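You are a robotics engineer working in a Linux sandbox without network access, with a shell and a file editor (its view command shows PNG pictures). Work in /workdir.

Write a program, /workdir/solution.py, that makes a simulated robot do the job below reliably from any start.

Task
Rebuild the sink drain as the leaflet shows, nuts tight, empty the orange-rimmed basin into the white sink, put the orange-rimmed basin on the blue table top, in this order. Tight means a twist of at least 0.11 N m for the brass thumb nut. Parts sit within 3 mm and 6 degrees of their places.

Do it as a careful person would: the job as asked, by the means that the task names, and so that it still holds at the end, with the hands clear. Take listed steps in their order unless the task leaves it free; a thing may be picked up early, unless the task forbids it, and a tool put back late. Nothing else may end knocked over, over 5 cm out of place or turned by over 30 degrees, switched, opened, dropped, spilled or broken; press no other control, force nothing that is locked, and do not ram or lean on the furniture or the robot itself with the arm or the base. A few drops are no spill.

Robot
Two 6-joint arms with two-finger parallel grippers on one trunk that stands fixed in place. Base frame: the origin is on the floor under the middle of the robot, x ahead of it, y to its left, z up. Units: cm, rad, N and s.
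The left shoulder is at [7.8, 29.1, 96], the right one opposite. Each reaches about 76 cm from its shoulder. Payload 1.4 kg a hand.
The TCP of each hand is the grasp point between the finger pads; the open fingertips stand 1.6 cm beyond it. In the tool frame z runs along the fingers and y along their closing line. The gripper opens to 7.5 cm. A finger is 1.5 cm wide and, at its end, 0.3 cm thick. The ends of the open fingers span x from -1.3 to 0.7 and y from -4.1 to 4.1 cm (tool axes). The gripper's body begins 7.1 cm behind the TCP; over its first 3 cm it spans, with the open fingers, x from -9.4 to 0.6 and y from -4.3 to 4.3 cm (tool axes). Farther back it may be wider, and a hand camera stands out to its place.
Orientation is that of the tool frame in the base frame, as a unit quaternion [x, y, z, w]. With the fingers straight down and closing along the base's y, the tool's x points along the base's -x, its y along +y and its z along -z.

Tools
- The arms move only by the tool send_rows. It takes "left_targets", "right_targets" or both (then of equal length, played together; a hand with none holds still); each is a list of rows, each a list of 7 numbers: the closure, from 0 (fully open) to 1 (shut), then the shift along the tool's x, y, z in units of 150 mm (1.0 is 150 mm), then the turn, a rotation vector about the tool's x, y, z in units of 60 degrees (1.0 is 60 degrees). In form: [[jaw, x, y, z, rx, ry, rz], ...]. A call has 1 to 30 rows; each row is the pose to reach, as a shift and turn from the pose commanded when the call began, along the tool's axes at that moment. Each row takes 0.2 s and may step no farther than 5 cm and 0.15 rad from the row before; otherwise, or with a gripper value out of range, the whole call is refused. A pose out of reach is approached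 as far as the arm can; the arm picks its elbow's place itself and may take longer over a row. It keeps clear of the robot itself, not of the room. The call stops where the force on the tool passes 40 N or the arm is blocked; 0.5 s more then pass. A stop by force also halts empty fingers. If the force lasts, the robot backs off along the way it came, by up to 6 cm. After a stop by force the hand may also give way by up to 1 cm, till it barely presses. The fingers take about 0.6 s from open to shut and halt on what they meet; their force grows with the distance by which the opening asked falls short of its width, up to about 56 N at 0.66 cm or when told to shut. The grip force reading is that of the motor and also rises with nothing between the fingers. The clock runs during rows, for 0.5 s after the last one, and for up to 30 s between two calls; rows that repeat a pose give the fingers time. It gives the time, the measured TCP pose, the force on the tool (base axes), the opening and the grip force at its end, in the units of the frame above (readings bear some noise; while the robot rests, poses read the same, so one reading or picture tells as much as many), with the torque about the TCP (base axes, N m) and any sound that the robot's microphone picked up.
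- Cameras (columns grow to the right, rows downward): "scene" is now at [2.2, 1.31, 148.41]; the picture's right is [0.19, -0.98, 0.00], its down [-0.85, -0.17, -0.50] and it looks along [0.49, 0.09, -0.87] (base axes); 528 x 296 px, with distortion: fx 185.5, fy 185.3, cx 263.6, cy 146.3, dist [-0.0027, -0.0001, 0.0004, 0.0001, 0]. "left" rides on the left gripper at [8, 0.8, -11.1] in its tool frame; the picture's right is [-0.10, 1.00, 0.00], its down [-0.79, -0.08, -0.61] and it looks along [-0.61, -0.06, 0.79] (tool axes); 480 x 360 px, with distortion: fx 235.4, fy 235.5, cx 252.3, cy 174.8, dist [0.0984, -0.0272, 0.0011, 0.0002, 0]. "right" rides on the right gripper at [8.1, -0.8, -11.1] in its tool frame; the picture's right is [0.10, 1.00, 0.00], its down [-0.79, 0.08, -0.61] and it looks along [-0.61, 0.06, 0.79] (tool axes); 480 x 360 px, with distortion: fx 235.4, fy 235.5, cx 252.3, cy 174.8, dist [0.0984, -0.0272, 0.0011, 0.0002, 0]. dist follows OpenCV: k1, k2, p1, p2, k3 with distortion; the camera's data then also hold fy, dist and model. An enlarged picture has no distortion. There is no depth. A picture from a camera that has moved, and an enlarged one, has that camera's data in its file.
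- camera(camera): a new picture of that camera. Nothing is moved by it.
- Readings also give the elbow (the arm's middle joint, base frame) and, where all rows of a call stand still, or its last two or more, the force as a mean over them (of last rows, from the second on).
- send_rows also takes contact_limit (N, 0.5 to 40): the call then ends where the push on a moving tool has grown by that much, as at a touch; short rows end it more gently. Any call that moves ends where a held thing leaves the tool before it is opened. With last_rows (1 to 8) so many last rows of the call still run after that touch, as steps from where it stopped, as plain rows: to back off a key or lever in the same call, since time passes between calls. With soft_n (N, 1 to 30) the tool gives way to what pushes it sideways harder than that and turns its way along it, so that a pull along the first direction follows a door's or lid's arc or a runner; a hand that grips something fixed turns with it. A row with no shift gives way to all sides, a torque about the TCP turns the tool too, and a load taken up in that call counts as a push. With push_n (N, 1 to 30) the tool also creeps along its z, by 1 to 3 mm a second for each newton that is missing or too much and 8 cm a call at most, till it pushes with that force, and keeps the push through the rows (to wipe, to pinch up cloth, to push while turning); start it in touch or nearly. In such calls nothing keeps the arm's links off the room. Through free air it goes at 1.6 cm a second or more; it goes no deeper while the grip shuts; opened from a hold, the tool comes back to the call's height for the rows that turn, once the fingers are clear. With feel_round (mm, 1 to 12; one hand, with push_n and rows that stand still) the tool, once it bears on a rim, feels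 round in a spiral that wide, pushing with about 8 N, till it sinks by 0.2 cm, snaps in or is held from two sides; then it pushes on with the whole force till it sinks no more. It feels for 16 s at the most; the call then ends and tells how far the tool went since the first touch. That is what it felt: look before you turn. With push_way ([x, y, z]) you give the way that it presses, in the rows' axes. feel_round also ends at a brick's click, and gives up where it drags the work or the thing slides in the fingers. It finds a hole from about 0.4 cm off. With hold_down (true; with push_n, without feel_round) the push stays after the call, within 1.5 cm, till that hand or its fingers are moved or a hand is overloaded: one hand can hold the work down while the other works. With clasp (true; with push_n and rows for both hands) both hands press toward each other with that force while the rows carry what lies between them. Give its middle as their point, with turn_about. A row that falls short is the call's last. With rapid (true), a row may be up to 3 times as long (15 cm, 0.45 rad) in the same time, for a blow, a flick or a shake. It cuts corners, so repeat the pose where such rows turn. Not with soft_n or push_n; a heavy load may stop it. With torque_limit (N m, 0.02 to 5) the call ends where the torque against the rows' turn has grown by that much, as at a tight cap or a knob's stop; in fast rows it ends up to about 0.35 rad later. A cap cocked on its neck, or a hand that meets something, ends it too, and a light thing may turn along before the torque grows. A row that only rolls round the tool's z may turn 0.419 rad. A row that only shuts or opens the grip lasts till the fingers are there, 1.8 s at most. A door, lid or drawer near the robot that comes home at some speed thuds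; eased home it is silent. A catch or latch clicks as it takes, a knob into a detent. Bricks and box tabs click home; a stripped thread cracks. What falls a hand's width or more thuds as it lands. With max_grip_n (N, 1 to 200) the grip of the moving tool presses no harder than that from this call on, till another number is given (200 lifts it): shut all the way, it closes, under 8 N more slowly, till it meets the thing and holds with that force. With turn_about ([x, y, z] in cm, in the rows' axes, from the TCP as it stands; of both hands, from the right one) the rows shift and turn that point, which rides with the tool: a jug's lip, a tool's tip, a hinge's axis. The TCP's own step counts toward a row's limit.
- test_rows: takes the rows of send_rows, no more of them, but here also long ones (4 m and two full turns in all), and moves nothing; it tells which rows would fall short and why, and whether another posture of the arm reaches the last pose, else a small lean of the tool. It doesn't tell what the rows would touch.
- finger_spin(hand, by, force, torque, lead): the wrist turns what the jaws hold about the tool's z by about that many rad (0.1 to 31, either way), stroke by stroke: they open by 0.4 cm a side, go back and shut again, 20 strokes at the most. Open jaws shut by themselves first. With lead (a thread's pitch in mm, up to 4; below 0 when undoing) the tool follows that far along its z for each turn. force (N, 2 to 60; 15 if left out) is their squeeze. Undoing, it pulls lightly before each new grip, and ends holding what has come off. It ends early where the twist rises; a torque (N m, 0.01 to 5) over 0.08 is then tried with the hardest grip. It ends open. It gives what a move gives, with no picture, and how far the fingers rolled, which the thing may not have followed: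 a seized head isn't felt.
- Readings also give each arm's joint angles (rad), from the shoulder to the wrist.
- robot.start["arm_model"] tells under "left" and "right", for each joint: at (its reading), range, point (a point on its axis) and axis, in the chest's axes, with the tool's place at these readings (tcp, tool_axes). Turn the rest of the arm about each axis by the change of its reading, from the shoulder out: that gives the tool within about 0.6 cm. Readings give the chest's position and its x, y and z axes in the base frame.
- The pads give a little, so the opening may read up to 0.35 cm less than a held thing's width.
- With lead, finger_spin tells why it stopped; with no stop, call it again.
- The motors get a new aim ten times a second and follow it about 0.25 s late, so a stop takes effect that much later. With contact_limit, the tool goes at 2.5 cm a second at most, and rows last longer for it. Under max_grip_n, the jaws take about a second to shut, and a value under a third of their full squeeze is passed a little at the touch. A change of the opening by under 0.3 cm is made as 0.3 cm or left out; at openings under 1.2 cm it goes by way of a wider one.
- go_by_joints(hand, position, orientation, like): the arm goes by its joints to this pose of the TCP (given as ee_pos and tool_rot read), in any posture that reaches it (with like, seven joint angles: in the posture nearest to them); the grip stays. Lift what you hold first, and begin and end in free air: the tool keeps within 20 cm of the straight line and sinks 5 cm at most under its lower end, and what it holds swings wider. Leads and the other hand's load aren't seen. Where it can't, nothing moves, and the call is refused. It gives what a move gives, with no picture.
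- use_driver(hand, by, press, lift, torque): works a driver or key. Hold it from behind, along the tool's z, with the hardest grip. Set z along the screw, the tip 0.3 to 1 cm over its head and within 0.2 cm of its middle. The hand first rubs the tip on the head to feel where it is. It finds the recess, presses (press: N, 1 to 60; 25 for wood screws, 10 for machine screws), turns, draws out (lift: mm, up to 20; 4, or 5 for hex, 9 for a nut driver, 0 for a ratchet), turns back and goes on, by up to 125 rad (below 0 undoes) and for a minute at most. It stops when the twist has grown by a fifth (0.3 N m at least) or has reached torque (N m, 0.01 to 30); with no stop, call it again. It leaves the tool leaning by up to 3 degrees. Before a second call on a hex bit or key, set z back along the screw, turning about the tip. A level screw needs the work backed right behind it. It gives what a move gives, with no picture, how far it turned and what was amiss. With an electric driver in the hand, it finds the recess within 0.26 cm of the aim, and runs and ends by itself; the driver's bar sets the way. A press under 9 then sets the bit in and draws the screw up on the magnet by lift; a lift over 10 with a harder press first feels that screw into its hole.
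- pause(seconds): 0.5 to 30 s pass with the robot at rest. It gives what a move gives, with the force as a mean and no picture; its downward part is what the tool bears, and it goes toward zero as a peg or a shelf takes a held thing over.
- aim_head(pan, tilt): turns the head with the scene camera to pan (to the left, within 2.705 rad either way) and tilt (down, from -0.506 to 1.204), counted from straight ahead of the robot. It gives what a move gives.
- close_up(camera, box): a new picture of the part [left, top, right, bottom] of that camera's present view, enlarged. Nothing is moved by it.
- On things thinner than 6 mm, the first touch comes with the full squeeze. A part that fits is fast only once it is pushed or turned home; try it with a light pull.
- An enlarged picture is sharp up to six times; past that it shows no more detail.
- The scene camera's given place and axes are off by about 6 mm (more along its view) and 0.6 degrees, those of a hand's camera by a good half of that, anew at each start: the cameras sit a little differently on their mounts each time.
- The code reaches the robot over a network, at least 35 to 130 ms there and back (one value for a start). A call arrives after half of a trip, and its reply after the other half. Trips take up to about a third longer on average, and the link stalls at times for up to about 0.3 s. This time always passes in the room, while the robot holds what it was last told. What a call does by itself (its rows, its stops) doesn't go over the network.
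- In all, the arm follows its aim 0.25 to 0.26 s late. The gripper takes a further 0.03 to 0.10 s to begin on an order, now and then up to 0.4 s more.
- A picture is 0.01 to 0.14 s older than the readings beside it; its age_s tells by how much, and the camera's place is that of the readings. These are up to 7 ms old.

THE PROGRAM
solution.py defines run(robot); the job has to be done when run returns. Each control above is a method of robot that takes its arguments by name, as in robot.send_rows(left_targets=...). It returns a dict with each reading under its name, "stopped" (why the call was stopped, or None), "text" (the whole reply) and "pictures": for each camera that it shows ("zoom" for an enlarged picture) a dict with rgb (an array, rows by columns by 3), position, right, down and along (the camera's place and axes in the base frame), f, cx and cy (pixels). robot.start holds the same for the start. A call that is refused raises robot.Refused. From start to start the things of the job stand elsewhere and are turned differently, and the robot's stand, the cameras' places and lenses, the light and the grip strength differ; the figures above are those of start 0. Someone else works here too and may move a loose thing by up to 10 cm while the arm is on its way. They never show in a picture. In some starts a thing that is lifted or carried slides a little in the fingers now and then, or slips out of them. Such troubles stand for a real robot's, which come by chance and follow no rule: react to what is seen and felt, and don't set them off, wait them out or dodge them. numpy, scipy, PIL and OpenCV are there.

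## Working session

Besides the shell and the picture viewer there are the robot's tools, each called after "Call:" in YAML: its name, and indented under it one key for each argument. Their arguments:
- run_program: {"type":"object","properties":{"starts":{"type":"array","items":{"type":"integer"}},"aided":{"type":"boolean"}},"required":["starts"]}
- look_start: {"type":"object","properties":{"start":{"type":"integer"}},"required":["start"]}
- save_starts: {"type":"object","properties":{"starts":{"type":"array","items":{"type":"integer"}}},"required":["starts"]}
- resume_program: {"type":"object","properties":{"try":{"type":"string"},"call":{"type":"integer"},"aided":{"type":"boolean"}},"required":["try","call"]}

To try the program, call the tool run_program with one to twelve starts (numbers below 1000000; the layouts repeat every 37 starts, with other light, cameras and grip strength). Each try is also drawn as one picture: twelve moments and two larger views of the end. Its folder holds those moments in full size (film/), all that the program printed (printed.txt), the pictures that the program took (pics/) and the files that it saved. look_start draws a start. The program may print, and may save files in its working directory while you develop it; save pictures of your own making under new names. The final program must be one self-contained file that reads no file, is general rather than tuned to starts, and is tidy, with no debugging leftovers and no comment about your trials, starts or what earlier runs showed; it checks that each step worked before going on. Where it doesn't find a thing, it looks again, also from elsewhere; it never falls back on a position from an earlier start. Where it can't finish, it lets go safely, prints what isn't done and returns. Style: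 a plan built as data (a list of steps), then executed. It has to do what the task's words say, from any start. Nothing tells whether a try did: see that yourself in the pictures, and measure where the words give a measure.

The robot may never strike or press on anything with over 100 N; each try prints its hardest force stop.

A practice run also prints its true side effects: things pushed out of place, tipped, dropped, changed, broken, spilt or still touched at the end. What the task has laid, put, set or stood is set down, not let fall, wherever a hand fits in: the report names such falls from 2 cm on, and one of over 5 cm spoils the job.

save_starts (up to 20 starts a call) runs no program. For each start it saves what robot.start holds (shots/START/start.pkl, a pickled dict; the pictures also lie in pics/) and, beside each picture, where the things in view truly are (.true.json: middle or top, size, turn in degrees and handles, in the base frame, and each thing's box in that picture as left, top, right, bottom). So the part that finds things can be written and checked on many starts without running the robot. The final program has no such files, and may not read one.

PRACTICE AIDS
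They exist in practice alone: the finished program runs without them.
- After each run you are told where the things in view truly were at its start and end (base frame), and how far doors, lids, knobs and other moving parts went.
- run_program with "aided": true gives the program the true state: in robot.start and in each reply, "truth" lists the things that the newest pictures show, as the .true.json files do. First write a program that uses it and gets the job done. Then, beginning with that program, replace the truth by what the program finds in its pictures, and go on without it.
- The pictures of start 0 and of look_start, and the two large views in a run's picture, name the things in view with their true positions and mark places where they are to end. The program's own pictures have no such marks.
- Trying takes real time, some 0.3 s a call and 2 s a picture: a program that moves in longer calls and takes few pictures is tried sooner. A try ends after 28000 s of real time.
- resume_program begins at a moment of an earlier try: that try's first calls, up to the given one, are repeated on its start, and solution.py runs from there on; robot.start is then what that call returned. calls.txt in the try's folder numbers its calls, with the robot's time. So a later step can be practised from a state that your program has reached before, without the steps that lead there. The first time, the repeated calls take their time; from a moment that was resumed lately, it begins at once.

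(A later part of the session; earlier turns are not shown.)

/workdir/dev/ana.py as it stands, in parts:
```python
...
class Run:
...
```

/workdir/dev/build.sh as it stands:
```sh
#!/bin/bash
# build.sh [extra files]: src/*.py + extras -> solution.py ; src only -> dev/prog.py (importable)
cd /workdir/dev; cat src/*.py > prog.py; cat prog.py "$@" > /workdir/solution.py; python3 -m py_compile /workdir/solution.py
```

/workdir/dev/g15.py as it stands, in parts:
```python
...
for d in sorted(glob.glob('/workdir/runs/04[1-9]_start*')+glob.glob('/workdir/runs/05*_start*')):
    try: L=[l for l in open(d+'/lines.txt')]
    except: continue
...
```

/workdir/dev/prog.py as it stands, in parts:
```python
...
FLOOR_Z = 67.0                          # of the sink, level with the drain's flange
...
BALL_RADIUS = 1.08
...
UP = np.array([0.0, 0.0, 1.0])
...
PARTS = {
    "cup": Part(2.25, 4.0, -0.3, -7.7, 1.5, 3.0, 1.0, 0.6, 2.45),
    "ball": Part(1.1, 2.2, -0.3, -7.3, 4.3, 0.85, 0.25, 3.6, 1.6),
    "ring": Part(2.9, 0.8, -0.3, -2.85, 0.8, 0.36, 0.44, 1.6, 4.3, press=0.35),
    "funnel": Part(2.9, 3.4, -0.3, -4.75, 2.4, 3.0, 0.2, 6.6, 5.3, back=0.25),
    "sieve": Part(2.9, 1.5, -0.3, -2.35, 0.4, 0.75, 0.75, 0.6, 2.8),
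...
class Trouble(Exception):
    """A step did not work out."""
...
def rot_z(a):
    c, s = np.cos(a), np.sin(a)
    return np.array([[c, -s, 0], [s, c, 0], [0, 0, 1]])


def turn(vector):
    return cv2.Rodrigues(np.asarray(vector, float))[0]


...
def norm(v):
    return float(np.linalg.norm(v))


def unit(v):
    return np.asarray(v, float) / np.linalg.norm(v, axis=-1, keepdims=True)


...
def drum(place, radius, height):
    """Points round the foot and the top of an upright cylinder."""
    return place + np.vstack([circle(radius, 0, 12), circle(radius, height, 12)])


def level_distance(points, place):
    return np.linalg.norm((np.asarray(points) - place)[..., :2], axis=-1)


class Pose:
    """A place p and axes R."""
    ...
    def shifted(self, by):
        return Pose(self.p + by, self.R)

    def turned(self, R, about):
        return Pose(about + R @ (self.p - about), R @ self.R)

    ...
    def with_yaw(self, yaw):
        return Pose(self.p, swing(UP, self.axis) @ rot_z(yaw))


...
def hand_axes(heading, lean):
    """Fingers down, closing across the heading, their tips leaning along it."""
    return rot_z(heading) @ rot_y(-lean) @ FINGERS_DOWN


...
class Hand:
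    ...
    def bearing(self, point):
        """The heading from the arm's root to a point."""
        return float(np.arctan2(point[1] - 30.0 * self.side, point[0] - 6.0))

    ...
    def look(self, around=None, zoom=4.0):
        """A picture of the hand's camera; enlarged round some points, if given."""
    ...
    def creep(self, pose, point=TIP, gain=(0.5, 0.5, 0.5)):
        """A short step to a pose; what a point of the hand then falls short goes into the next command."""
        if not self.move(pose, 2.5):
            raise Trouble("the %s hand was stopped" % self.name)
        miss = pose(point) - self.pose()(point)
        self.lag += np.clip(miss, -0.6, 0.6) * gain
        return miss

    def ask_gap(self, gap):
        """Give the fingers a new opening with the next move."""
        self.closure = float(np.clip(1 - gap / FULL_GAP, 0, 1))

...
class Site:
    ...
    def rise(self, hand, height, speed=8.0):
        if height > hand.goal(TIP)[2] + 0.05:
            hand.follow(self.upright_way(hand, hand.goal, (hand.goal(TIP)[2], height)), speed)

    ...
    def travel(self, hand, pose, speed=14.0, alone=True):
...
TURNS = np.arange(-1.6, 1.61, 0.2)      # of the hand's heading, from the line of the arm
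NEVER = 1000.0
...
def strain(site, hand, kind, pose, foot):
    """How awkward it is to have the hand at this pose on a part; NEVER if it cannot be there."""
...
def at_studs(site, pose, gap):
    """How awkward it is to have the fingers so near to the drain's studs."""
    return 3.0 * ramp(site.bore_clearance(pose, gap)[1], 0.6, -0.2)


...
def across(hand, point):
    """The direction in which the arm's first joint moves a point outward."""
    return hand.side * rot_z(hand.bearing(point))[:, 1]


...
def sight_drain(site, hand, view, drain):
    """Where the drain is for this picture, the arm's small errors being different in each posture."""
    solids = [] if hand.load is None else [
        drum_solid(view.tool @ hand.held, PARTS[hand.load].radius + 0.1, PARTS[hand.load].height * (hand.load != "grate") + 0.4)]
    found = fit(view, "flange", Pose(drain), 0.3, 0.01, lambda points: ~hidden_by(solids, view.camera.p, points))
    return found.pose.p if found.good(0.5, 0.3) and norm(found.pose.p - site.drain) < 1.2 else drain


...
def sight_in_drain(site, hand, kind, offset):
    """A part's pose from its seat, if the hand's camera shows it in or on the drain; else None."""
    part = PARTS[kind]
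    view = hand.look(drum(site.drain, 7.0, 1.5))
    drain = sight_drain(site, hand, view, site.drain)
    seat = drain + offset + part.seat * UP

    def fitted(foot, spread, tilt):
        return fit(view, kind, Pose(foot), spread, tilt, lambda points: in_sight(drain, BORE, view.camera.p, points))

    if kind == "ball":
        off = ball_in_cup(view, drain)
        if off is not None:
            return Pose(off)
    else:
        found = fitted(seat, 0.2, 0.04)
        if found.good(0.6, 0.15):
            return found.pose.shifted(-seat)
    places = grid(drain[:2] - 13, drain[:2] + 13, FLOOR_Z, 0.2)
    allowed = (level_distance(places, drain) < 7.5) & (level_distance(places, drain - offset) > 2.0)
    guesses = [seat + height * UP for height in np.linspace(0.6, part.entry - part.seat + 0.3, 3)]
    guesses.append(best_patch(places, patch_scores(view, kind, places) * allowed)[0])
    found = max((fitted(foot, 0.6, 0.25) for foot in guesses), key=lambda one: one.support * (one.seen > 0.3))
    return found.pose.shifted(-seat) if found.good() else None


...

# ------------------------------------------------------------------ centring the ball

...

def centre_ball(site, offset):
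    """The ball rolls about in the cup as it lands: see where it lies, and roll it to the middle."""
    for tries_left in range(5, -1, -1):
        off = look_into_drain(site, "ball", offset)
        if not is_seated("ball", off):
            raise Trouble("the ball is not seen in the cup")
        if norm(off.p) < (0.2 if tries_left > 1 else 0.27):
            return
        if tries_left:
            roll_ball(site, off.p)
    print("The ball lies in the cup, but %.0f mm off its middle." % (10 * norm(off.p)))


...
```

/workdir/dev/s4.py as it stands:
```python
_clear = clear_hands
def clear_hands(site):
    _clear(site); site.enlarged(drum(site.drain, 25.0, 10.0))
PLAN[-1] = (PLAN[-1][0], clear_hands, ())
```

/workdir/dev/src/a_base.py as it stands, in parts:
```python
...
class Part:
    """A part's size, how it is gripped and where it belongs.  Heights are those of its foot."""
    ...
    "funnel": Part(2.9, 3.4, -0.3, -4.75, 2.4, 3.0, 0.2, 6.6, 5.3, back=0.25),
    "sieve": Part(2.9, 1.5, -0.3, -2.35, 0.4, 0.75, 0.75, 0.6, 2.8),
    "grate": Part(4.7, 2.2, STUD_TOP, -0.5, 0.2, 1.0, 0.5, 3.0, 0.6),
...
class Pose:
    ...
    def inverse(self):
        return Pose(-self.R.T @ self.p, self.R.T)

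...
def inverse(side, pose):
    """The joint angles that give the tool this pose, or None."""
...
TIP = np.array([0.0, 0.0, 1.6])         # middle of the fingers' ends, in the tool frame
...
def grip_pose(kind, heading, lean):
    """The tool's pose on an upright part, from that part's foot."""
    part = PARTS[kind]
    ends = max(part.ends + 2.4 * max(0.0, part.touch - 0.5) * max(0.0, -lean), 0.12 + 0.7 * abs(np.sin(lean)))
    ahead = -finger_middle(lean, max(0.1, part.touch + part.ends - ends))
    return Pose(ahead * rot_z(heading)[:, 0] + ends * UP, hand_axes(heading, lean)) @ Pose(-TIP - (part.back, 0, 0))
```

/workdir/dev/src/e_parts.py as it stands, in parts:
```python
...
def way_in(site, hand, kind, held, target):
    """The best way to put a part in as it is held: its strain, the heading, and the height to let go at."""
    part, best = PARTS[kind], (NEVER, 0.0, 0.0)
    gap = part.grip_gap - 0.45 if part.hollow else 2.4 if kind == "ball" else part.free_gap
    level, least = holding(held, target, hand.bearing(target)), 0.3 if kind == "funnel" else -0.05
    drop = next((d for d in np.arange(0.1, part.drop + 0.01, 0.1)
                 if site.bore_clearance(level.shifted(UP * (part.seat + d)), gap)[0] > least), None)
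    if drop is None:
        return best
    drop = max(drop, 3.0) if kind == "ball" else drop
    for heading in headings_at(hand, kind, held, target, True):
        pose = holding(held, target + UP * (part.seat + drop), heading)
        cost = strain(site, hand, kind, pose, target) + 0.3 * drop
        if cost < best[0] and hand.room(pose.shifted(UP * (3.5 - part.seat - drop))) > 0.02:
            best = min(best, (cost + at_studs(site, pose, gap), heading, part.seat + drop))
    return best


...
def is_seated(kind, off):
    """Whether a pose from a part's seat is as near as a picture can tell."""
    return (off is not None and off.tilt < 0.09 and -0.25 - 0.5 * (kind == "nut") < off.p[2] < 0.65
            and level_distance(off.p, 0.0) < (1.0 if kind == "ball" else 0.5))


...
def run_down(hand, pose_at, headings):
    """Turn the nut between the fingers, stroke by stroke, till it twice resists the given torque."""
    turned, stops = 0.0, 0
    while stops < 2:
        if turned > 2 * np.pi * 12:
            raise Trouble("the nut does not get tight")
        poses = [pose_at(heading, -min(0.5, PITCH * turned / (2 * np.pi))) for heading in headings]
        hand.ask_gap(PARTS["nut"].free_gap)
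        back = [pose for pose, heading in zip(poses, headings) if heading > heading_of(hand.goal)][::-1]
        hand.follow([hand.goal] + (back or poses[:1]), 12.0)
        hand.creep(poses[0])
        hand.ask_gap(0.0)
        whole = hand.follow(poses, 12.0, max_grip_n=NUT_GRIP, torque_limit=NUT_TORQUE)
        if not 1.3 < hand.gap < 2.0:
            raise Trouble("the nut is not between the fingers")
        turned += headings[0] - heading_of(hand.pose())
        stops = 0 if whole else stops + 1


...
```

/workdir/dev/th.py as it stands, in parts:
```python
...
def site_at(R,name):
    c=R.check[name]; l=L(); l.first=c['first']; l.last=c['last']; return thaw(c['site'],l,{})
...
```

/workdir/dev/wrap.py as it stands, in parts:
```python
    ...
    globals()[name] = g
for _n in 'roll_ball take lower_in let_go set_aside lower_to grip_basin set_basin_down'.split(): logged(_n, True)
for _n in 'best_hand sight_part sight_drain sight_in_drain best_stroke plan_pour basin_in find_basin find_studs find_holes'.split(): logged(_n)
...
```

```bash
cd /workdir/dev; cat src/b_vision.py
```

```text
# ------------------------------------------------------------------ pictures

class View:
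    """A picture with its camera's pose and lens."""

    def __init__(self, picture, white=None):
        self.raw = cv2.GaussianBlur(picture["rgb"].astype(np.float32), (0, 0), 0.9)
        self.height, self.width = self.raw.shape[:2]
        axes = np.array([picture["right"], picture["down"], picture["along"]], float).T
        self.read = Pose(picture["position"], Rotation.from_matrix(axes).as_matrix())
        self.camera = self.read
        self.focal = np.array([picture["f"], picture.get("fy", picture["f"])], float)
        self.middle = np.array([picture["cx"], picture["cy"]], float)
        self.distortion = np.array(picture.get("dist", np.zeros(5)), float)
        self.joints = self.tool = self.solids = None
        self.balance(np.full(3, 170.0) if white is None else white)

    def balance(self, white):
        self.image = ((self.raw + 3) / white).astype(np.float32)

    def pixels(self, points):
        inside = (np.asarray(points, float) - self.camera.p) @ self.camera.R
        depth = np.maximum(inside[..., 2], 1e-3)
        x, y = inside[..., 0] / depth, inside[..., 1] / depth
        r = np.minimum(x * x + y * y, 2.5)
        k1, k2, p1, p2, k3 = self.distortion
        grow = 1 + r * (k1 + r * (k2 + r * k3))
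        return np.stack([x * grow + 2 * p1 * x * y + p2 * (r + 2 * x * x),
                         y * grow + 2 * p2 * x * y + p1 * (r + 2 * y * y)], -1) * self.focal + self.middle

    def rays(self, pixels):
        pixels = np.asarray(pixels, float)
        plain = ((pixels - self.middle) / self.focal).reshape(-1, 1, 2)
        if self.distortion.any():
            plain = cv2.undistortPoints(plain, np.eye(3), self.distortion)
        rays = np.c_[plain.reshape(-1, 2), np.ones(len(plain))] @ self.camera.R.T
        return rays.reshape(pixels.shape[:-1] + (3,))

    def on_level(self, pixels, z):
        rays = self.rays(pixels)
        return self.camera.p + rays * ((z - self.camera.p[2]) / np.minimum(rays[..., 2:], -1e-3))

    def colours(self, pixels):
        grid = np.asarray(pixels, np.float32)
        flat = grid if grid.ndim == 3 else grid.reshape(1, -1, 2)
        found = cv2.remap(self.image, flat[..., 0], flat[..., 1], cv2.INTER_LINEAR, borderMode=cv2.BORDER_REPLICATE)
        return found.reshape(grid.shape[:-1] + (3,))

    def within(self, pixels, border=2):
        u, v = pixels[..., 0], pixels[..., 1]
        return (u >= border) & (v >= border) & (u < self.width - 1 - border) & (v < self.height - 1 - border)

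    def sees(self, points):
        """Which points lie in the picture, and not behind the camera's own hand."""
        seen = self.within(self.pixels(points))
        if self.solids is not None:
            to_tool = self.tool.inverse()
            seen &= ~hidden_by(self.solids, to_tool(self.camera.p), to_tool(points))
        return seen

    def scale(self, point):
        """Pixels for each cm at that point."""
        return self.focal[0] / max(1.0, (point - self.camera.p) @ self.camera.axis)

    def box_round(self, points, zoom=6.0):
        """The box to enlarge to have these points in it."""
        pixels = self.pixels(points)
        size = np.array([self.width, self.height], float)
        low, high = np.clip(pixels.min(0), 0, size), np.clip(pixels.max(0), 0, size)
        half = size / 2 * np.clip(((high - low) / size).max(), 1 / zoom, 1)
        middle = np.clip((low + high) / 2, half, size - half)
        return [float(x) for x in np.r_[middle - half, middle + half]]


def hue(colours):
    """Redness and blueness against green, and brightness, of white-balanced colours."""
    red, green, blue = colours[..., 0], colours[..., 1], colours[..., 2]
    return np.log(red / green), np.log(blue / green), (red + green + blue) / 3


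def looks_like(kind, colours):
    """From 0 to 1, how well the colours suit that kind of thing."""
    red, blue, bright = hue(colours)
    if kind == "cup":
        return ramp(red, -0.33, -0.55) * ramp(blue, 0.25, 0.1)
    if kind == "funnel":
        return ramp(blue, 0.3, 0.45)
    if kind == "sieve":
        return ramp(blue, -0.35, -0.6) * ramp(red, 0.6, 0.45)
    if kind == "nut":
        return ramp(blue, -0.12, -0.3) * ramp(red, 0.6, 0.45)
    if kind in ("ball", "basin"):
        return ramp(red, 0.3, 0.55)
    if kind == "grate":
        return ramp(blue, -0.02, -0.07) * ramp(blue, -0.45, -0.3) * ramp(bright, 0.25, 0.4) * ramp(np.abs(red), 0.2, 0.12)
    if kind == "ring":
        return ramp(bright, 0.34, 0.22) * ramp(np.abs(red), 0.35, 0.22) * ramp(np.abs(blue), 0.35, 0.22)
    return ramp(np.abs(red), 0.22, 0.14) * ramp(np.abs(blue), 0.22, 0.14)


# ------------------------------------------------------------------ fitting round things to a picture

@dataclass(frozen=True)
class Rim:
    """A circle of a thing; its own surface lies inside (1) or outside (-1) of it."""
    radius: float
    z: float
    solid: int = 1
    arc: str = "all"        # or the half that is "near" to or "far" from the camera


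RIMS = {
    "cup": [Rim(2.01, 4.0), Rim(1.755, 4.0, -1)],
    "ball": [],
    "ring": [Rim(2.9, 0.13, 1, "near"), Rim(2.89, 0.67, 1, "far"), Rim(2.44, 0.77, -1, "near"),
             Rim(2.4, 0.03, -1, "far")],
    "funnel": [Rim(2.89, 3.4), Rim(2.2, 3.4, -1), Rim(2.89, 2.7, 1, "near")],
    "sieve": [Rim(2.9, 1.5), Rim(1.78, 1.5, -1), Rim(2.89, 0.98, 1, "near")],
    "grate": [Rim(4.7, 0.3), Rim(4.7, 0.02, 1, "near")],
    "nut": [Rim(0.88, 1.4), Rim(0.26, 1.4, -1), Rim(0.885, 0.0, 1, "near")],
    "basin": [Rim(14.25, 11.5), Rim(12.85, 10.15, -1, "far")],
    "drain": [Rim(FLANGE_RADIUS, 0.0), Rim(4.82, -0.08), Rim(3.03, -0.62)],
    "flange": [Rim(FLANGE_RADIUS, 0.0), Rim(4.82, -0.08, 1, "far")],
}


@dataclass
class Fit:
    pose: Pose
    support: float          # the share of the visible outline at which an edge was found
    seen: float             # the share of the outline that is visible
    weight: np.ndarray      # what the edges tell of place and tilt, as an information matrix
    error: float

    def good(self, support=0.6, seen=0.3):
        return self.support >= support and self.seen >= seen


def outline(kind, pose, eye):
    """Points of the thing's edges, tangents and directions into its surface, in its own frame."""
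    eye = pose.inverse()(eye)
    if kind == "ball":
        sight = eye - BALL_RADIUS * UP
        ring = circle(1.0) @ swing(UP, unit(sight)).T
        sine = BALL_RADIUS / norm(sight)
        points = BALL_RADIUS * (UP + ring * np.sqrt(1 - sine ** 2) + unit(sight) * sine)
        return points, np.cross(unit(sight), ring), -ring
    points, tangents, inward = [], [], []
    for rim in RIMS[kind]:
        out = circle(1.0, n=int(np.clip(24 + 16 * rim.radius, 24, 120)))
        facing = out @ eye - rim.radius
        out = out[{"all": np.ones(len(out), bool), "near": facing > 0.5, "far": facing < -0.5}[rim.arc]]
        points.append(out * rim.radius + rim.z * UP)
        tangents.append(np.cross(UP, out))
        inward.append(-rim.solid * out)
    return np.vstack(points), np.vstack(tangents), np.vstack(inward)


def edge_strengths(view, kind, pixels, normals, reach):
    """Along each outward normal: how much each place looks like the thing's edge, and the gradient."""
    steps = np.arange(-reach - 2.5, reach + 2.6, 0.5)
    places = pixels[:, None] + normals[:, None] * steps[None, :, None]
    colours = view.colours(places)
    inner, outer = colours[:, :-10], colours[:, 10:]
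    gradient = np.linalg.norm(colours[:, 6:-4] - colours[:, 4:-6], axis=-1)
    contrast = gradient / (np.linalg.norm(inner + outer, axis=-1) / 2 + 0.15)
    strength = np.tanh(contrast / 0.04) * looks_like(kind, inner) * view.within(places[:, 5:-5])
    ratio = outer.sum(-1) / inner.sum(-1)
    if kind in ("drain", "flange"):
        strength *= np.maximum(ramp(ratio, 1.0, 1.06), 0.5 * (kind == "flange")) * looks_like(kind, outer)
    elif kind == "ring":
        strength *= ramp(ratio, 1.15, 1.5)
    elif kind == "ball":
        strength *= 1 - 0.9 * looks_like(kind, outer)
    peak = np.zeros(gradient.shape, bool)
    peak[:, 1:-1] = (gradient[:, 1:-1] >= gradient[:, :-2]) & (gradient[:, 1:-1] > gradient[:, 2:])
    before, after = np.roll(gradient, 1, 1), np.roll(gradient, -1, 1)
    fine = 0.25 * np.clip((before - after) / np.minimum(before - 2 * gradient + after, -1e-9), -1, 1)
    return strength * peak, steps[5:-5] + fine


def fit(view, kind, guess, spread, tilt=0.02, mask=None, pivot=None):
    """Find the pose of a round thing near a guess; spread and tilt, about its foot or a pivot, say how far off that may be."""
    sigma = np.r_[np.broadcast_to(spread, 3), np.broadcast_to(tilt, 2)]
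    dice = np.random.default_rng(0)
    state = np.zeros(5)

    def posed(x):
        return guess.turned(turn(guess.R @ [x[3], x[4], 0]), pivot).shifted(x[:3])

    pivot = guess.p if pivot is None else pivot
    first = float(np.clip(2.5 * max(sigma[:3].max(), sigma[3:].max() * norm(guess.p - pivot)) * view.scale(guess.p), 4, 40))
    result = Fit(guess, 0.0, 0.0, np.zeros((5, 5)), np.inf)
    for stage, reach in enumerate((first, max(4.0, first / 3), 3.0, 2.0)):
        pose = posed(state)
        points, tangents, inward = outline(kind, pose, view.camera.p)
        seen = view.sees(pose(points))
        if mask is not None:
            seen &= mask(pose(points))
        if seen.sum() < 8:
            return result
        points, tangents, inward = points[seen], tangents[seen], inward[seen]
        pixels = view.pixels(pose(points))
        normals = unit(view.pixels(pose(points + 0.01 * tangents)) - pixels)[:, ::-1] * [1, -1]
        normals *= -np.sign(((view.pixels(pose(points + 0.01 * inward)) - pixels) * normals).sum(1))[:, None]
        slope = np.stack([((view.pixels(posed(state + 1e-3 * e)(points)) - pixels) * normals).sum(1)
                          for e in np.eye(5)], 1) * 1e3 * sigma
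        strength, offset = edge_strengths(view, kind, pixels, normals, np.ceil(reach))
        rows, columns = np.nonzero(strength > 0.15)
        if len(rows) < 6:
            return result
        prior, step = state / sigma, np.zeros(5)
        if stage < 2:
            odds = strength[rows, columns] ** 2
            picks = dice.choice(len(rows), (600, 4), p=odds / odds.sum())
            a, b = slope[rows[picks]], offset[rows[picks], columns[picks]]
            steps = np.linalg.solve(a.transpose(0, 2, 1) @ a + 0.3 * np.eye(5),
                                    a.transpose(0, 2, 1) @ b[..., None] - 0.3 * prior[:, None])[..., 0]
            steps[0] = 0
            near = np.max([np.roll(strength, k, 1) * np.exp(-(k / 4.0) ** 2) for k in range(-6, 7)], 0)
            index = np.round(2 * (steps @ slope.T + np.ceil(reach))).astype(int)
            inside = (index >= 0) & (index < near.shape[1])
            score = (near[np.arange(len(near)), np.clip(index, 0, near.shape[1] - 1)] * inside).sum(1)
            step = steps[np.argmax(score - 0.7 * ((steps + prior) ** 2).sum(1))]
        for width in (2.0, 1.5, 1.0, 1.0, 0.8):
            pull = strength * np.exp(-0.5 * ((offset - (slope @ step)[:, None]) / width) ** 2)
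            best = pull.argmax(1)
            weight, wanted = pull[np.arange(len(pull)), best], offset[np.arange(len(pull)), best]
            information = slope.T @ (slope * weight[:, None])
            step = np.linalg.solve(information + np.eye(5), slope.T @ (weight * wanted) - prior)
        state = state + step * sigma
    miss = np.abs(wanted - slope @ step)
    found = (weight > 0.15) & (miss < 1.2)
    return Fit(posed(state), float(found.mean()), float(seen.mean()), information / np.outer(sigma, sigma),
               float(np.median(miss[found])) if found.any() else np.inf)


# ------------------------------------------------------------------ finding things in a picture

# the height at which a thing shows its colour, between which radii, and from where on it must not
PATCHES = {"cup": (2.6, 0, 1.7, 3.7), "ball": (1.1, 0, 0.8, 1.7), "ring": (0.5, 2.4, 2.9, 3.5),
           "funnel": (3.0, 0, 2.5, 3.9), "sieve": (1.4, 1.9, 2.7, 3.5), "grate": (0.3, 3.5, 4.5, 5.2),
           "nut": (0.9, 0, 0.7, 1.5), "basin": (11.3, 13.3, 14.1, 16.5)}


def grid(low, high, z, step):
    x, y = np.meshgrid(np.arange(low[0], high[0], step), np.arange(low[1], high[1], step), indexing="ij")
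    return np.stack([x, y, np.full(x.shape, z)], -1)


def patch_scores(view, kind, places):
    """For each place of a grid, up to 1, how well the picture shows such a thing standing there."""
    z, inner, outer, beyond = PATCHES[kind]
    step = places[1, 0, 0] - places[0, 0, 0]
    seen = view.sees(places.reshape(-1, 3) + z * UP).reshape(places.shape[:2]).astype(np.float32)
    colours = view.colours(view.pixels(places + z * UP))
    like = looks_like(kind, colours)
    if kind == "ring":
        red, _, bright = hue(colours)
        around = cv2.GaussianBlur(np.log(bright) * seen, (0, 0), 1.5 / step) / (cv2.GaussianBlur(seen, (0, 0), 1.5 / step) + 1e-6)
        like = ramp(around - np.log(bright), 0.1, 0.4) * ramp(np.abs(red), 0.45, 0.3)
    steps = np.arange(-int((beyond + 0.7) / step), int((beyond + 0.7) / step) + 1) * step
    radius = np.hypot(*np.meshgrid(steps, steps))

    def mean(low, high, least):
        kernel = ((radius >= low) & (radius <= high)).astype(np.float32)
        total, count = (cv2.filter2D(values.astype(np.float32), -1, kernel, borderType=cv2.BORDER_CONSTANT)
                        for values in (like * seen, seen))
        return total / np.maximum(count, least * kernel.sum())

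    scores = mean(inner, outer, 0.6) - 2 * mean(beyond, beyond + 0.7, 0.3)
    return scores - 2 * mean(0, 1.7, 0.3) if kind == "ring" else scores


def best_patch(places, scores):
    """The middle of the best-scoring patch, and its score."""
    best = np.unravel_index(scores.argmax(), scores.shape)
    weights = np.clip(scores - scores[best] + 0.1, 0, None) * (level_distance(places, places[best]) < 1.5)
    return np.tensordot(weights, places, 2) / weights.sum(), float(scores[best])


def find_leaflet(view, drain):
    """The line x = a y + b on which the white leaflet stands behind the parts, or None."""
    places = grid(drain[:2] + (8, 20), drain[:2] + (34, 44), TABLE_Z, 0.25)[:, ::4]
    pixels = view.pixels(places)
    red, blue, bright = hue(view.colours(pixels))
    white = (np.abs(blue - red) < 0.15) & (blue > -0.1) & (bright > 0.5) & view.within(pixels)
    begins = white[:-4] & white[2:-2] & white[4:]
    feet = np.array([places[column.argmax(), k] for k, column in enumerate(begins.T) if column.any()])
    if len(feet) < 8:
        return None
    lines = [np.polyfit([a[1], b[1]], [a[0], b[0]], 1) for k, a in enumerate(feet) for b in feet[k + 5:]]
    on_line = max((np.abs(np.polyval(line, feet[:, 1]) - feet[:, 0]) < 0.5 for line in lines if abs(line[0]) < 0.5),
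                  key=np.sum, default=np.zeros(1))
    return np.polyfit(feet[on_line, 1], feet[on_line, 0], 1) if on_line.sum() >= 8 else None


def finger_corner(view, which, gap):
    """The pixel of the outer corner of a dark finger's end against a brighter ground, or None."""
    ends = view.tool([[0.7, which * (gap / 2 + y), z] for y, z in ((0.3, 1.6), (0.5, 0.1), (0.0, 1.6))])
    corner, back, inner = view.pixels(ends)
    steps = np.arange(-1.2, 1.2, 0.008) * view.scale(ends[0])
    places = corner + np.stack(np.meshgrid(steps, steps), -1)
    score = 1.0
    for along, other, shares in ((back - corner, inner - corner, np.linspace(0.1, 0.8, 8)),
                                 (inner - corner, back - corner, np.linspace(0.3, 0.7, 3))):
        out = unit(along)[::-1] * [1.2, -1.2]
        out *= -np.sign(out @ other)
        sides = [[hue(view.colours(places + share * along + way * out))[2] for share in shares] for way in (1, -1)]
        score = score * np.clip(np.log(np.divide(*sides)), 0, None).mean(0) * ramp(np.mean(sides[1], 0), 0.9, 0.7)
    if score.max() < 0.02:
        return None
    best = places[np.unravel_index(score.argmax(), score.shape)]
    weights = np.clip(score - 0.8 * score.max(), 0, None) * (np.linalg.norm(places - best, axis=-1) < 4)
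    return np.tensordot(weights, places, 2) / weights.sum()


def find_flange(view, around, reach):
    """The middle of a dark disc on the sink's white floor, and that white; None if there is none."""
    step = 0.4
    x, y = np.meshgrid(*[np.arange(-reach - 9, reach + 9, step)] * 2, indexing="ij")
    places = np.stack([x + around[0], y + around[1], np.full(x.shape, FLOOR_Z)], -1)
    seen = view.sees(places.reshape(-1, 3)).reshape(x.shape).astype(np.float32)
    colours = view.colours(view.pixels(places))
    red, blue, bright = hue(colours)
    level = (np.log(bright) - 2 * np.maximum(0, blue - red - 0.25)).astype(np.float32)
    u, v = np.meshgrid(*[np.arange(-21, 22) * step] * 2, indexing="ij")
    radius, angle = np.hypot(u, v), np.arctan2(v, u)

    def mean(where):
        kernel = (where / where.sum()).astype(np.float32)
        share = cv2.filter2D(seen, -1, kernel, borderType=cv2.BORDER_CONSTANT)
        return cv2.filter2D(level * seen, -1, kernel, borderType=cv2.BORDER_CONSTANT) / (share + 1e-6), share

    contrasts = []
    for k in range(8):
        sector = np.abs(wrap(angle - k * np.pi / 4)) < np.pi / 8
        (inner, inner_seen), (outer, outer_seen) = (mean(sector & (radius > low) & (radius < high))
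                                                    for low, high in ((3.8, 5.4), (6.0, 7.6)))
        contrasts.append(np.where(np.minimum(inner_seen, outer_seen) > 0.4, np.minimum(outer - inner, 0.5), 0))
    score = np.sort(contrasts, 0)[1:].mean(0) * (np.maximum(np.abs(x), np.abs(y)) <= reach)
    best = np.unravel_index(score.argmax(), score.shape)
    if score[best] < 0.2:
        return None
    distance = np.linalg.norm(places - places[best], axis=-1)
    floor = view.pixels(places[(distance > 6.5) & (distance < 9) & (seen > 0)]).round().astype(int)
    whites = view.raw[floor[:, 1], floor[:, 0]] + 3
    return places[best], whites[whites.sum(1) >= np.median(whites.sum(1))].mean(0)


def find_studs(view, drain):
    """The direction in which the drain's two studs stand, or None."""
    angles = np.pi / 2 + np.arange(-0.35, 0.35, 0.005)
    scores = np.zeros(len(angles))
    for way in (0, np.pi):
        feet = drain(STUDS[0, 1] * np.c_[np.cos(angles + way), np.sin(angles + way), 0 * angles])
        across = unit(np.cross(UP, feet - view.camera.p))[:, None]
        middles = feet[:, None] + np.linspace(0.0, 0.8, 9)[:, None] * UP
        seen = view.sees(middles.reshape(-1, 3)).reshape(middles.shape[:2])
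        for side in (-1, 1):
            inner, outer = (np.log(hue(view.colours(view.pixels(middles + side * r * across)))[2]) for r in (0.21, 0.29))
            scores += (np.tanh(np.abs(inner - outer) / 0.15) * seen).mean(1)
    return peak(angles, scores) if scores.max() > 1.5 * np.median(scores) else None


def peak(places, scores):
    """Where the scores are highest, finer than their steps."""
    best = scores.argmax()
    weights = np.clip(scores - (0.8 * scores[best] + 0.2 * np.median(scores)), 0, None)
    weights[np.abs(np.arange(len(scores)) - best) > 12] = 0
    return float(weights @ places / max(weights.sum(), 1e-9))


def find_holes(view, grate):
    """The direction in which the grate's two holes lie, or None."""
    angles = np.arange(-1.7, 1.7, 0.01)
    scores, count = np.zeros(len(angles)), np.zeros(len(angles))
    for way in (0, np.pi):
        middles = STUDS[0, 1] * np.c_[np.cos(angles + way), np.sin(angles + way), 0 * angles] + 0.3 * UP
        rims = [grate.with_yaw(0.0)(middles[:, None] + circle(radius, n=16)) for radius in (0.29, 0.47)]
        seen = view.sees(rims[1].reshape(-1, 3)).reshape(len(angles), -1).mean(1) > 0.7
        colours = np.log([view.colours(view.pixels(rim)) for rim in rims])
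        inner, outer = np.tanh(np.linalg.norm(colours - np.median(colours[1], 1)[:, None], axis=-1) / 0.2).mean(2)
        scores += seen * (inner - outer)
        count += seen
    scores /= np.maximum(count, 1) ** 0.5
    return peak(angles, scores) if scores.max() > 0.35 else None


def find_tabs(view, basin):
    """The direction in which the basin's two orange tabs lie."""
    angles = np.arange(0, np.pi, 0.03)
    turns = angles[:, None] + np.r_[np.linspace(-0.22, 0.22, 9), np.pi + np.linspace(-0.22, 0.22, 9)]
    points = basin + np.stack([15.4 * np.cos(turns), 15.4 * np.sin(turns), np.full(turns.shape, 11.1)], -1)
    seen = view.sees(points.reshape(-1, 3)).reshape(turns.shape)
    scores = (looks_like("basin", view.colours(view.pixels(points))) * seen).sum(1) / np.maximum(seen.sum(1), 9)
    weights = np.clip(scores - 0.8 * scores.max(), 0, None)
    return float(np.angle(weights @ np.exp(2j * angles)) / 2)
```

```bash
cd /workdir; grep "TROUBLE" runs/048*/lines.txt runs/052*/lines.txt | sed -e 's/runs\///; s/\/lines.txt//' | cut -c1-150 | awk -F'TROUBLE' '{print $1 $2}' | grep -v "not get tight" | grep -v "not where it was" | head -70; cd dev; cat g15.py
```

```text
048_start44:[171 270s p39]  the ring slipped out of the fingers ring[47.1 -4.9 64.9] y-178.0 t15
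048_start46:[52 100s p19]  the fingers missed the cup cup[28.2 35.8 76. ] y-154.0 t0
048_start47:[205 300s p47]  the left arm did not get where it should sieve[36.3 53.8 74.7] y-77.0 t0
048_start47:[209 306s p47]  the left arm did not get where it should sieve[36.3 53.8 74.7] y-77.0 t0
048_start47:[213 310s p47]  the left arm did not get where it should sieve[36.3 53.8 74.7] y-77.0 t0
048_start47:[217 315s p47]  the left arm did not get where it should sieve[36.3 53.8 74.7] y-77.0 t0
048_start47:[221 320s p47]  the left arm did not get where it should sieve[36.3 53.8 74.7] y-77.0 t0
048_start47:[225 325s p47]  the left arm did not get where it should sieve[36.3 53.8 74.7] y-77.0 t0
048_start47:[229 330s p47]  the left arm did not get where it should sieve[36.3 53.8 74.7] y-77.0 t0
048_start47:[232 334s p47]  the left arm did not get where it should sieve[36.3 53.8 74.7] y-77.0 t0
048_start50:[256 370s p56]  the sieve is not seated sieve[47.3  5.4 72.3] y-139.0 t7
048_start50:[281 424s p64]  the sieve was not found sieve[37.9  8.9 81.4] y177.0 t22
048_start50:[306 478s p72]  the sieve was not found sieve[37.9  8.7 81.4] y175.0 t21
048_start50:[331 533s p80]  the sieve was not found sieve[37.8  8.8 81.5] y172.0 t19
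048_start50:[356 589s p88]  the sieve was not found sieve[37.7  8.6 81.5] y168.0 t18
048_start50:[381 644s p96]  the sieve was not found sieve[37.7  8.6 81.5] y164.0 t15
048_start53:[64 127s p22]  the cup needs another grip cup[ 43.7 -14.5  68.8] y-11.0 t0
052_start74:[177 299s p43]  the funnel needs another grip funnel[37.1 -4.9 68.5] y-77.0 t0
052_start77:[337 481s p70]  the nut slipped out of the fingers nut[32.6 47.4 74.7] y-66.0 t0 nut2[50.4 27.9 74.7] y86.0 t180
052_start79:[223 346s p51]  the sieve slipped out of the fingers sieve[44.2 13.7 74.7] y-59.0 t0
052_start80:[247 371s p58]  the sieve is not seated sieve[41.5  0.  72. ] y17.0 t1
052_start80:[266 398s p61]  the sieve is not seated sieve[41.8  0.1 72.2] y-29.0 t0
052_start80:[274 415s p62]  the sieve needs another grip sieve[32.6  0.3 70.7] y-22.0 t6
052_start80:[299 473s p70]  the sieve was not found sieve[33.4  4.  81.6] y-45.0 t19
052_start80:[324 533s p78]  the sieve was not found sieve[33.4  4.  81.5] y-49.0 t17
052_start80:[349 591s p86]  the sieve was not found sieve[33.4  3.8 81.5] y-54.0 t15
052_start80:[368 628s p93]  no grip on the sieve was found sieve[21.3 30.9 74.7] y104.0 t180
import re,glob,sys,json
import numpy as np
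num=lambda s:np.array([float(x) for x in s.split()])
rows=[]
for d in sorted(glob.glob('/workdir/runs/04[1-9]_start*')+glob.glob('/workdir/runs/05*_start*')):
    try: L=[l for l in open(d+'/lines.txt')]
    except: continue
    s=int(d.split('start')[1])%37
    try: T=json.load(open('/workdir/shots/%d/pics/000_scene.true.json'%s))['things']
    except: continue
    top=[t for t in T if 'table' in t['name']][0]['top']; D=np.array([top[0]-11,top[1]])
    lean=None; last=None; sup=None
    for l in L:
        m=re.search(r'best_hand  (\w+) .* = \((\w) \(([-\d.]+) ([-\d.]+) ([-\d.]+)\)',l)
        if m: kind,hand,lean=m.group(1),m.group(2),float(m.group(5))
        m=re.search(r'> lower_in  (\w) \[(.*?)\]',l)
        if m: off=num(m.group(2))[:2]; first=True
        m=re.search(r'flange at .* sup ([\d.]+)',l)
        if m: sup=float(m.group(1))
        if 'creep' in l: last=l
        if ('> lower_to' in l or '> feel_in' in l) and first and last:
            first=False
            P=[num(x)[:2] for x in re.findall(r'%s2?\[(.*?)\]'%kind,last)]
            mm=re.search(r'miss \[(.*?)\]',last)
            if P:
                e=min((p+num(mm.group(1))[:2]-D-off for p in P),key=np.linalg.norm)
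                rows.append((kind,hand,lean,np.linalg.norm(e),sup,d[-11:],np.hypot(D[0]-6,D[1]-(30 if hand=='L' else -30))))
for lo,hi in ((-1,0.1),(0.1,0.32),(0.32,0.42),(0.42,0.52),(0.52,0.62),(0.62,1)):
    for k in ('nut','grate','other'):
        e=[r[3] for r in rows if lo<=r[2]<hi and (r[0]==k or k=='other' and r[0] not in('nut','grate','ball'))]
        if e: print(lo,hi,k,len(e),'med %.2f max %.2f'%(np.median(e),max(e)))
for r in rows:
    if r[3]>0.25: print(r)
```

```bash
cd /workdir/dev; cp -r src src_old8; python3 - <<'E'
import re
p='src/a_base.py'; s=open(p).read()
s=s.replace('"sieve": Part(2.9, 1.5, -0.3, -2.35, 0.4, 0.75, 0.75, 0.6, 2.8),','"sieve": Part(2.9, 1.5, -0.3, -2.35, 1.8, 1.1, 0.2, 6.6, 5.3, back=0.25),')
open(p,'w').write(s)
p='src/e_parts.py'; s=open(p).read()
s=s.replace('0.3 if kind == "funnel" else -0.05','0.3 if part.back else -0.05')
open(p,'w').write(s)
E
./build.sh dbg.py wrap.py s4.py; cat th.py; python3 - <<'E'
from th import *
R=Run('41.1'); site=site_at(R,'3')
for h in site.hands.values(): h.errors[:]=0; h.failed=[]
site.drain=np.array([42.,0,67]); site.loose=[]
for kind in ('funnel','sieve'):
  for lean in (0.1,0.25,0.35,0.5,0.6):
    held=grip_pose(kind,0,lean).inverse()
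    print(kind,lean,way_in(site,site.hands['left'],kind,held,site.drain), grip_pose(kind,0,lean)(TIP))
E
python3 g12.py $(seq 0 19) | grep -o "^[0-9]* \|sieve[^|]*" | tr '\n' ' '
```

```text
from ana import *
import prog
def thaw(x, link, memo):
    if isinstance(x, tuple):
        if x[0] == '@link': return link
        if x[0] == '@ref': return memo[x[1]]
        if x[0] == '@tuple': return tuple(thaw(v, link, memo) for v in x[1])
        o = memo[x[1]] = object.__new__(getattr(prog,x[2])); o.__dict__.update({k: thaw(v, link, memo) for k, v in x[3].items()}); return o
    if isinstance(x, dict): return {k: thaw(v, link, memo) for k, v in x.items()}
    if isinstance(x, list): return [thaw(v, link, memo) for v in x]
    return x
class L:
    def picture(s,*a): return s.pic
def site_at(R,name):
    c=R.check[name]; l=L(); l.first=c['first']; l.last=c['last']; return thaw(c['site'],l,{})
def truth_at(R,i):
    return {t['name'].split()[-1]:t for t in R.calls[i][2].get('truth',[])}
funnel 0.1 (np.float64(0.45600000000000007), np.float64(-0.8947382761967035), np.float64(-3.25)) [0.24 0.   3.02]
funnel 0.25 (np.float64(0.48), np.float64(-0.6947382761967036), np.float64(-3.15)) [0.3  0.   3.06]
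funnel 0.35 (np.float64(0.51), np.float64(-0.6947382761967036), np.float64(-3.05)) [0.34 0.   3.09]
funnel 0.5 (np.float64(0.51), np.float64(-0.6947382761967036), np.float64(-3.05)) [0.39 0.   3.12]
funnel 0.6 (np.float64(0.54), np.float64(-0.6947382761967036), np.float64(-2.9499999999999997)) [0.43 0.   3.14]
sieve 0.1 (np.float64(0.306), np.float64(-0.8947382761967035), np.float64(-1.35)) [0.24 0.   1.12]
sieve 0.25 (np.float64(0.33), np.float64(-0.6947382761967036), np.float64(-1.25)) [0.3  0.   1.16]
sieve 0.35 (np.float64(0.36000000000000004), np.float64(-0.6947382761967036), np.float64(-1.15)) [0.34 0.   1.19]
sieve 0.5 (np.float64(0.36000000000000004), np.float64(-0.6947382761967036), np.float64(-1.15)) [0.39 0.   1.22]
sieve 0.6 (np.float64(0.39000000000000007), np.float64(-0.6947382761967036), np.float64(-1.0499999999999998)) [0.43 0.   1.24]
0  1  2  3  4  5  6  7  8  sieve(24,42) l c1.0 h-0.6 l0.20 show4.7 9  10  11  12  13  14  15  16  17  18  19  
```

```bash
cd /workdir/dev; python3 - <<'E'
p='src/e_parts.py'; s=open(p).read()
a=s.index('# ------------------------------------------------------------------ centring the ball')
b=s.index('def centre_ball')
s=s[:a]+'''# ------------------------------------------------------------------ nudging a part in the drain

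def on_top(top, heading, aside, height=0.0):
    """The shut fingers' pose on a point, swung so that their ends move aside more than what is above them."""
    pose = Pose(top + 0.3 * UP + 0.1 * rot_z(heading)[:, 0], hand_axes(heading, 0.35)) @ Pose(-TIP)
    return pose.turned(turn(np.cross(aside, UP) / 4.8), top + 5.1 * UP).shifted(height * UP)


def rub(site, kind, spot, begin, end):
    """Press the shut fingers lightly on a spot of a part, given from the drain, and draw them from one side to another."""
    drain = site.drain

    def cost(hand, heading):
        return (max(strain(site, hand, kind, on_top(drain + spot, heading, aside, height), drain)
                    for aside, height in ((begin, 0.0), (end, 0.0), (begin, 5.0)))
                + at_studs(site, on_top(drain + spot, heading, begin), 0.0) + 0.01 * norm(hand.goal.p - drain))

    hand, heading = min(((hand, heading) for hand in site.hands.values() for heading in hand.bearing(drain) + TURNS),
                        key=lambda choice: cost(*choice))
    if cost(hand, heading) >= NEVER:
        raise Trouble("no hand reaches the %s in the drain" % kind)
    hand.ask_gap(0.0)
    site.travel(hand, on_top(drain + spot, heading, begin, 7.6).shifted(0.8 * across(hand, drain)))
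    for height, slant in ((6.8, 0.55), (6.0, 0.35), (5.0, 0.15), (4.0, 0), (3.0, 0), (2.0, 0), (1.2, 0), (0.55, 0)):
        hand.creep(on_top(drain + spot, heading, begin, height).shifted(slant * across(hand, drain)))
        if height == 6.0:
            drain = sight_drain(site, hand, hand.look(drum(drain, 6.0, 1.5)), drain)
    for aside in [begin] * 2 + list(np.linspace(begin, end, int(norm(end - begin) / 0.25) + 2)) + [end]:
        height = hand.pose()(TIP)[2] - on_top(drain + spot, heading, aside)(TIP)[2]
        hand.creep(on_top(drain + spot, heading, aside, max(height - 0.22, -0.6)), gain=(0.3, 0.3, 0.0))
    for lift in (0.3, 0.9):
        hand.creep(on_top(drain + spot, heading, end, height + lift), gain=(0.3, 0.3, 0.0))
    site.rise(hand, FLOOR_Z + 4.0)


def nudge_in(site, kind, off):
    """Draw a part that hangs on the bore's mouth toward the middle, by its high side."""
    part = PARTS[kind]
    high = unit((off.p - part.radius * off.axis) * [1, 1, 0])
    spot = off.with_yaw(0.0)((part.radius - 0.7) * high + part.height * UP) + part.seat * UP
    rub(site, kind, spot, 0.3 * high, -0.6 * high)


def roll_ball(site, off):
    """Roll the ball to the cup's middle under the fingers' ends, which must go twice as far."""
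    way = -unit(off)
    rub(site, "ball", (PARTS["ball"].seat + 2 * BALL_RADIUS) * UP,
        -way * min(norm(off), 0.55), way * min(max(norm(off), 2 * norm(off) - 0.55), 0.6))


'''+s[b:]
s=s.replace('''    if off is not None:
        site.loose.append((kind, site.drain + offset''','''    if off is not None and kind in ("funnel", "sieve") and level_distance(off.p, 0.0) < 1.2 and off.p[2] < 1.8:
        nudge_in(site, kind, off)
        raise Trouble("the %s hangs in the drain" % kind)
    if off is not None:
        site.loose.append((kind, site.drain + offset''')
open(p,'w').write(s)
E
grep -n "on_ball" src/*.py *.py | grep -v prog.py | head; grep -n "sieve" /workdir/runs/052_start7[4-8]/lines.txt | grep "sight_in_drain" | cut -c1-200
```

```text
g6.py:9:            return max(strain(site, hand, "ball", on_ball(drain, heading, aside, height), drain) for aside, height in ((begin, 0.0), (end, 0.0), (begin, 5.0)))+ 3.0 * ramp(site.bore_clearance(on_ball(drain, heading, begin), 0.0)[1], 0.6, -0.2)
/workdir/runs/052_start74/lines.txt:354:[239 383s p57] < sight_in_drain  L sieve [0. 0. 0.] = P[ 0.07 -0.13  0.41] t0.00  sieve[47.  -5.2 65.5] y152.0 t0
/workdir/runs/052_start75/lines.txt:365:[267 377s p56] < sight_in_drain  L sieve [0. 0. 0.] = P[-0.02 -0.03  0.42] t0.00  sieve[46.9 -5.1 65.5] y82.0 t0
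/workdir/runs/052_start76/lines.txt:376:[274 423s p58] < sight_in_drain  L sieve [0. 0. 0.] = P[0.11 0.   0.4 ] t0.00  sieve[52.  -5.  65.5] y-135.0 t0
/workdir/runs/052_start77/lines.txt:403:[293 416s p58] < sight_in_drain  L sieve [0. 0. 0.] = P[ 0.01 -0.13  0.4 ] t0.00  sieve[46.9  4.8 65.5] y-105.0 t0
/workdir/runs/052_start78/lines.txt:361:[264 394s p56] < sight_in_drain  R sieve [0. 0. 0.] = P[ 0.19 -0.02  0.42] t0.00  sieve[ 52.1 -10.   65.5] y150.0 t0
```

```bash
cd /workdir; for k in cup ring funnel sieve grate nut; do echo $k; grep -h "sight_in_drain  . $k" runs/04[78]*/lines.txt runs/052*/lines.txt | grep -o "= P\[.*\] t[0-9.]* " | sed 's/= P\[//; s/\] t/ /' | awk '{printf "%s/%s ", $3, $4}'; echo; done
```

```text
cup
0.22/0.01 0.21/0.00 0.13/0.01 0.22/0.01 0.2/0.01 0.2/0.02 0.2/0.01 0.13/0.03 0.23/0.00 0.17/0.01 0.25/0.01 0.21/0.01 0.19/0.02 0.2/0.00 0.19/0.01 0.19/0.00 0.23/0.01 0.21/0.00 0.16/0.01 0.16/0.00 0.2/0.01 0.23/0.01 0.22/0.01 0.23/0.00 
ring
0.09/0.02 0.14/0.02 0.58/0.02 0.13/0.02 0./0.03 0.36/0.03 0.17/0.04 0.24/0.02 0.15/0.02 0.53/0.24 1.09/0.28 0.56/0.24 1.02/0.27 0.57/0.23 1.09/0.28 0.52/0.18 0.91/0.21 0.52/0.18 0.9/0.21 0.52/0.18 0.89/0.21 0.14/0.01 0.22/0.03 0.2/0.01 0.07/0.02 0.08/0.01 0.21/0.01 0.07/0.02 0.12/0.04 0.19/0.02 0.12/0.01 0.17/0.02 0.14/0.01 0.12/0.03 
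funnel
0.31/0.01 0.31/0.00 0.28/0.00 0.3/0.00 0.3/0.00 0.31/0.00 0.32/0.01 0.32/0.00 0.34/0.00 0.34/0.00 0.2/0.01 0.32/0.01 0.34/0.00 0.33/0.00 0.32/0.00 0.33/0.00 0.34/0.00 0.32/0.00 0.34/0.00 0.34/0.00 0.35/0.01 0.33/0.00 
sieve
0.37/0.00 0.39/0.00 0.38/0.00 0.36/0.00 0.38/0.00 0.4/0.00 0.4/0.00 0.42/0.00 0.42/0.00 0.39/0.00 0.41/0.00 0.42/0.00 0.41/0.00 0.42/0.00 0.4/0.00 0.4/0.00 0.42/0.00 0.41/0.00 0.4/0.00 
grate
0.1/0.00 0.1/0.00 0.12/0.00 0.08/0.00 0.1/0.00 0.12/0.01 0.12/0.00 0.13/0.00 0.15/0.00 0.1/0.00 0.12/0.00 0.13/0.01 0.08/0.00 0.14/0.00 0.14/0.00 0.12/0.01 0.13/0.00 0.17/0.01 0.14/0.00 
nut
0.18/0.01 0.14/0.01 0.19/0.01 0.1/0.00 0.12/0.01 0.41/0.00 0.16/0.00 0.18/0.01 0.2/0.01 0.08/0.01 0.2/0.01 0.11/0.01 0.22/0.01 0.11/0.01 0.2/0.00 0.16/0.00 0.21/0.01 0.11/0.00 0.19/0.01 0.16/0.01 0.14/0.00 0.17/0.01 0.16/0.01 0.14/0.01 0.19/0.01 0.14/0.01 0.22/0.00 0.14/0.01 0.21/0.01 0.18/0.01 -0.16/0.08 -0.1/0.03 -0.16/0.01 -0.13/0.05 -0.2/0.05 -0.21/0.02 0.16/0.01 0.15/0.00 0.2/0.00 0.12/0.01 0.22/0.01 0.18/0.00 
```

```bash
cd /workdir/dev; python3 - <<'E'
p='src/e_parts.py'; s=open(p).read()
s=s.replace('''    return (off is not None and off.tilt < 0.09 and -0.25''','''    return (off is not None and off.tilt < (0.09 if kind in ("ring", "nut") else 0.05) and -0.25''')
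s=s.replace('''        if turned > 2 * np.pi * 12:
            raise Trouble("the nut does not get tight")''','''        if turned > 2 * np.pi * 10:
            raise Trouble("the nut does not get tight")''')
open(p,'w').write(s)
E
sed -i "s/'roll_ball take /'roll_ball nudge_in take /" wrap.py
cat > sx.py <<'E'
_li = lower_in
SOFF = None
def lower_in(site, hand, offset, heading, last):
    global SOFF
    if hand.load == 'sieve' and SOFF is not None:
        offset = offset + rot_z(heading) @ np.r_[SOFF, 0]; SOFF = None
    return _li(site, hand, offset, heading, last)
BY_START = {8: (None, dict(SOFF=(0.2, 0))), 9: (None, dict(SOFF=(0, 0.2))), 10: (None, dict(SOFF=(-0.3, 0))), 11: (None, dict(SOFF=(0, -0.3))),
            12: (None, dict(SOFF=(0.4, 0))), 13: (None, dict(SOFF=(0, 0.4))), 14: (None, dict(SOFF=(-0.2, -0.1))), 15: (None, dict(SOFF=(0.2, -0.25)))}
E
./build.sh dbg.py wrap.py s4.py sx.py; grep -h "stroke" /workdir/runs/052_start74/lines.txt | wc -l; grep -h "stroke" /workdir/runs/052_start74/lines.txt | head -3 | cut -c1-200
```

```text
32
[298 465s p72] < best_stroke  [47.29 -1.2  66.7 ] = (L 0.30 (0.75 0.65 0.55 0.45 0.35 0.25))  nut[24.2 40.1 74.7] y-81.0 t0 nut2[46.9 -1.1 68. ] y51.0 t0
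[308 483s p73] stroke True heading -2.04 gap 1.62 grip 26 T [0.02, -0.04, 0.01] F [-1.  0.  1.] z 67.67 nut[24.2 40.1 74.7] y-81.0 t0 nut2[46.9 -1.1 67.9] y-116.0 t0
[311 498s p73] stroke True heading -2.04 gap 1.70 grip 27 T [-0.02, -0.13, 0.06] F [-6.  3.  1.] z 67.61 nut[24.2 40.1 74.7] y-81.0 t0 nut2[46.9 -1.1 67.9] y84.0 t0
```

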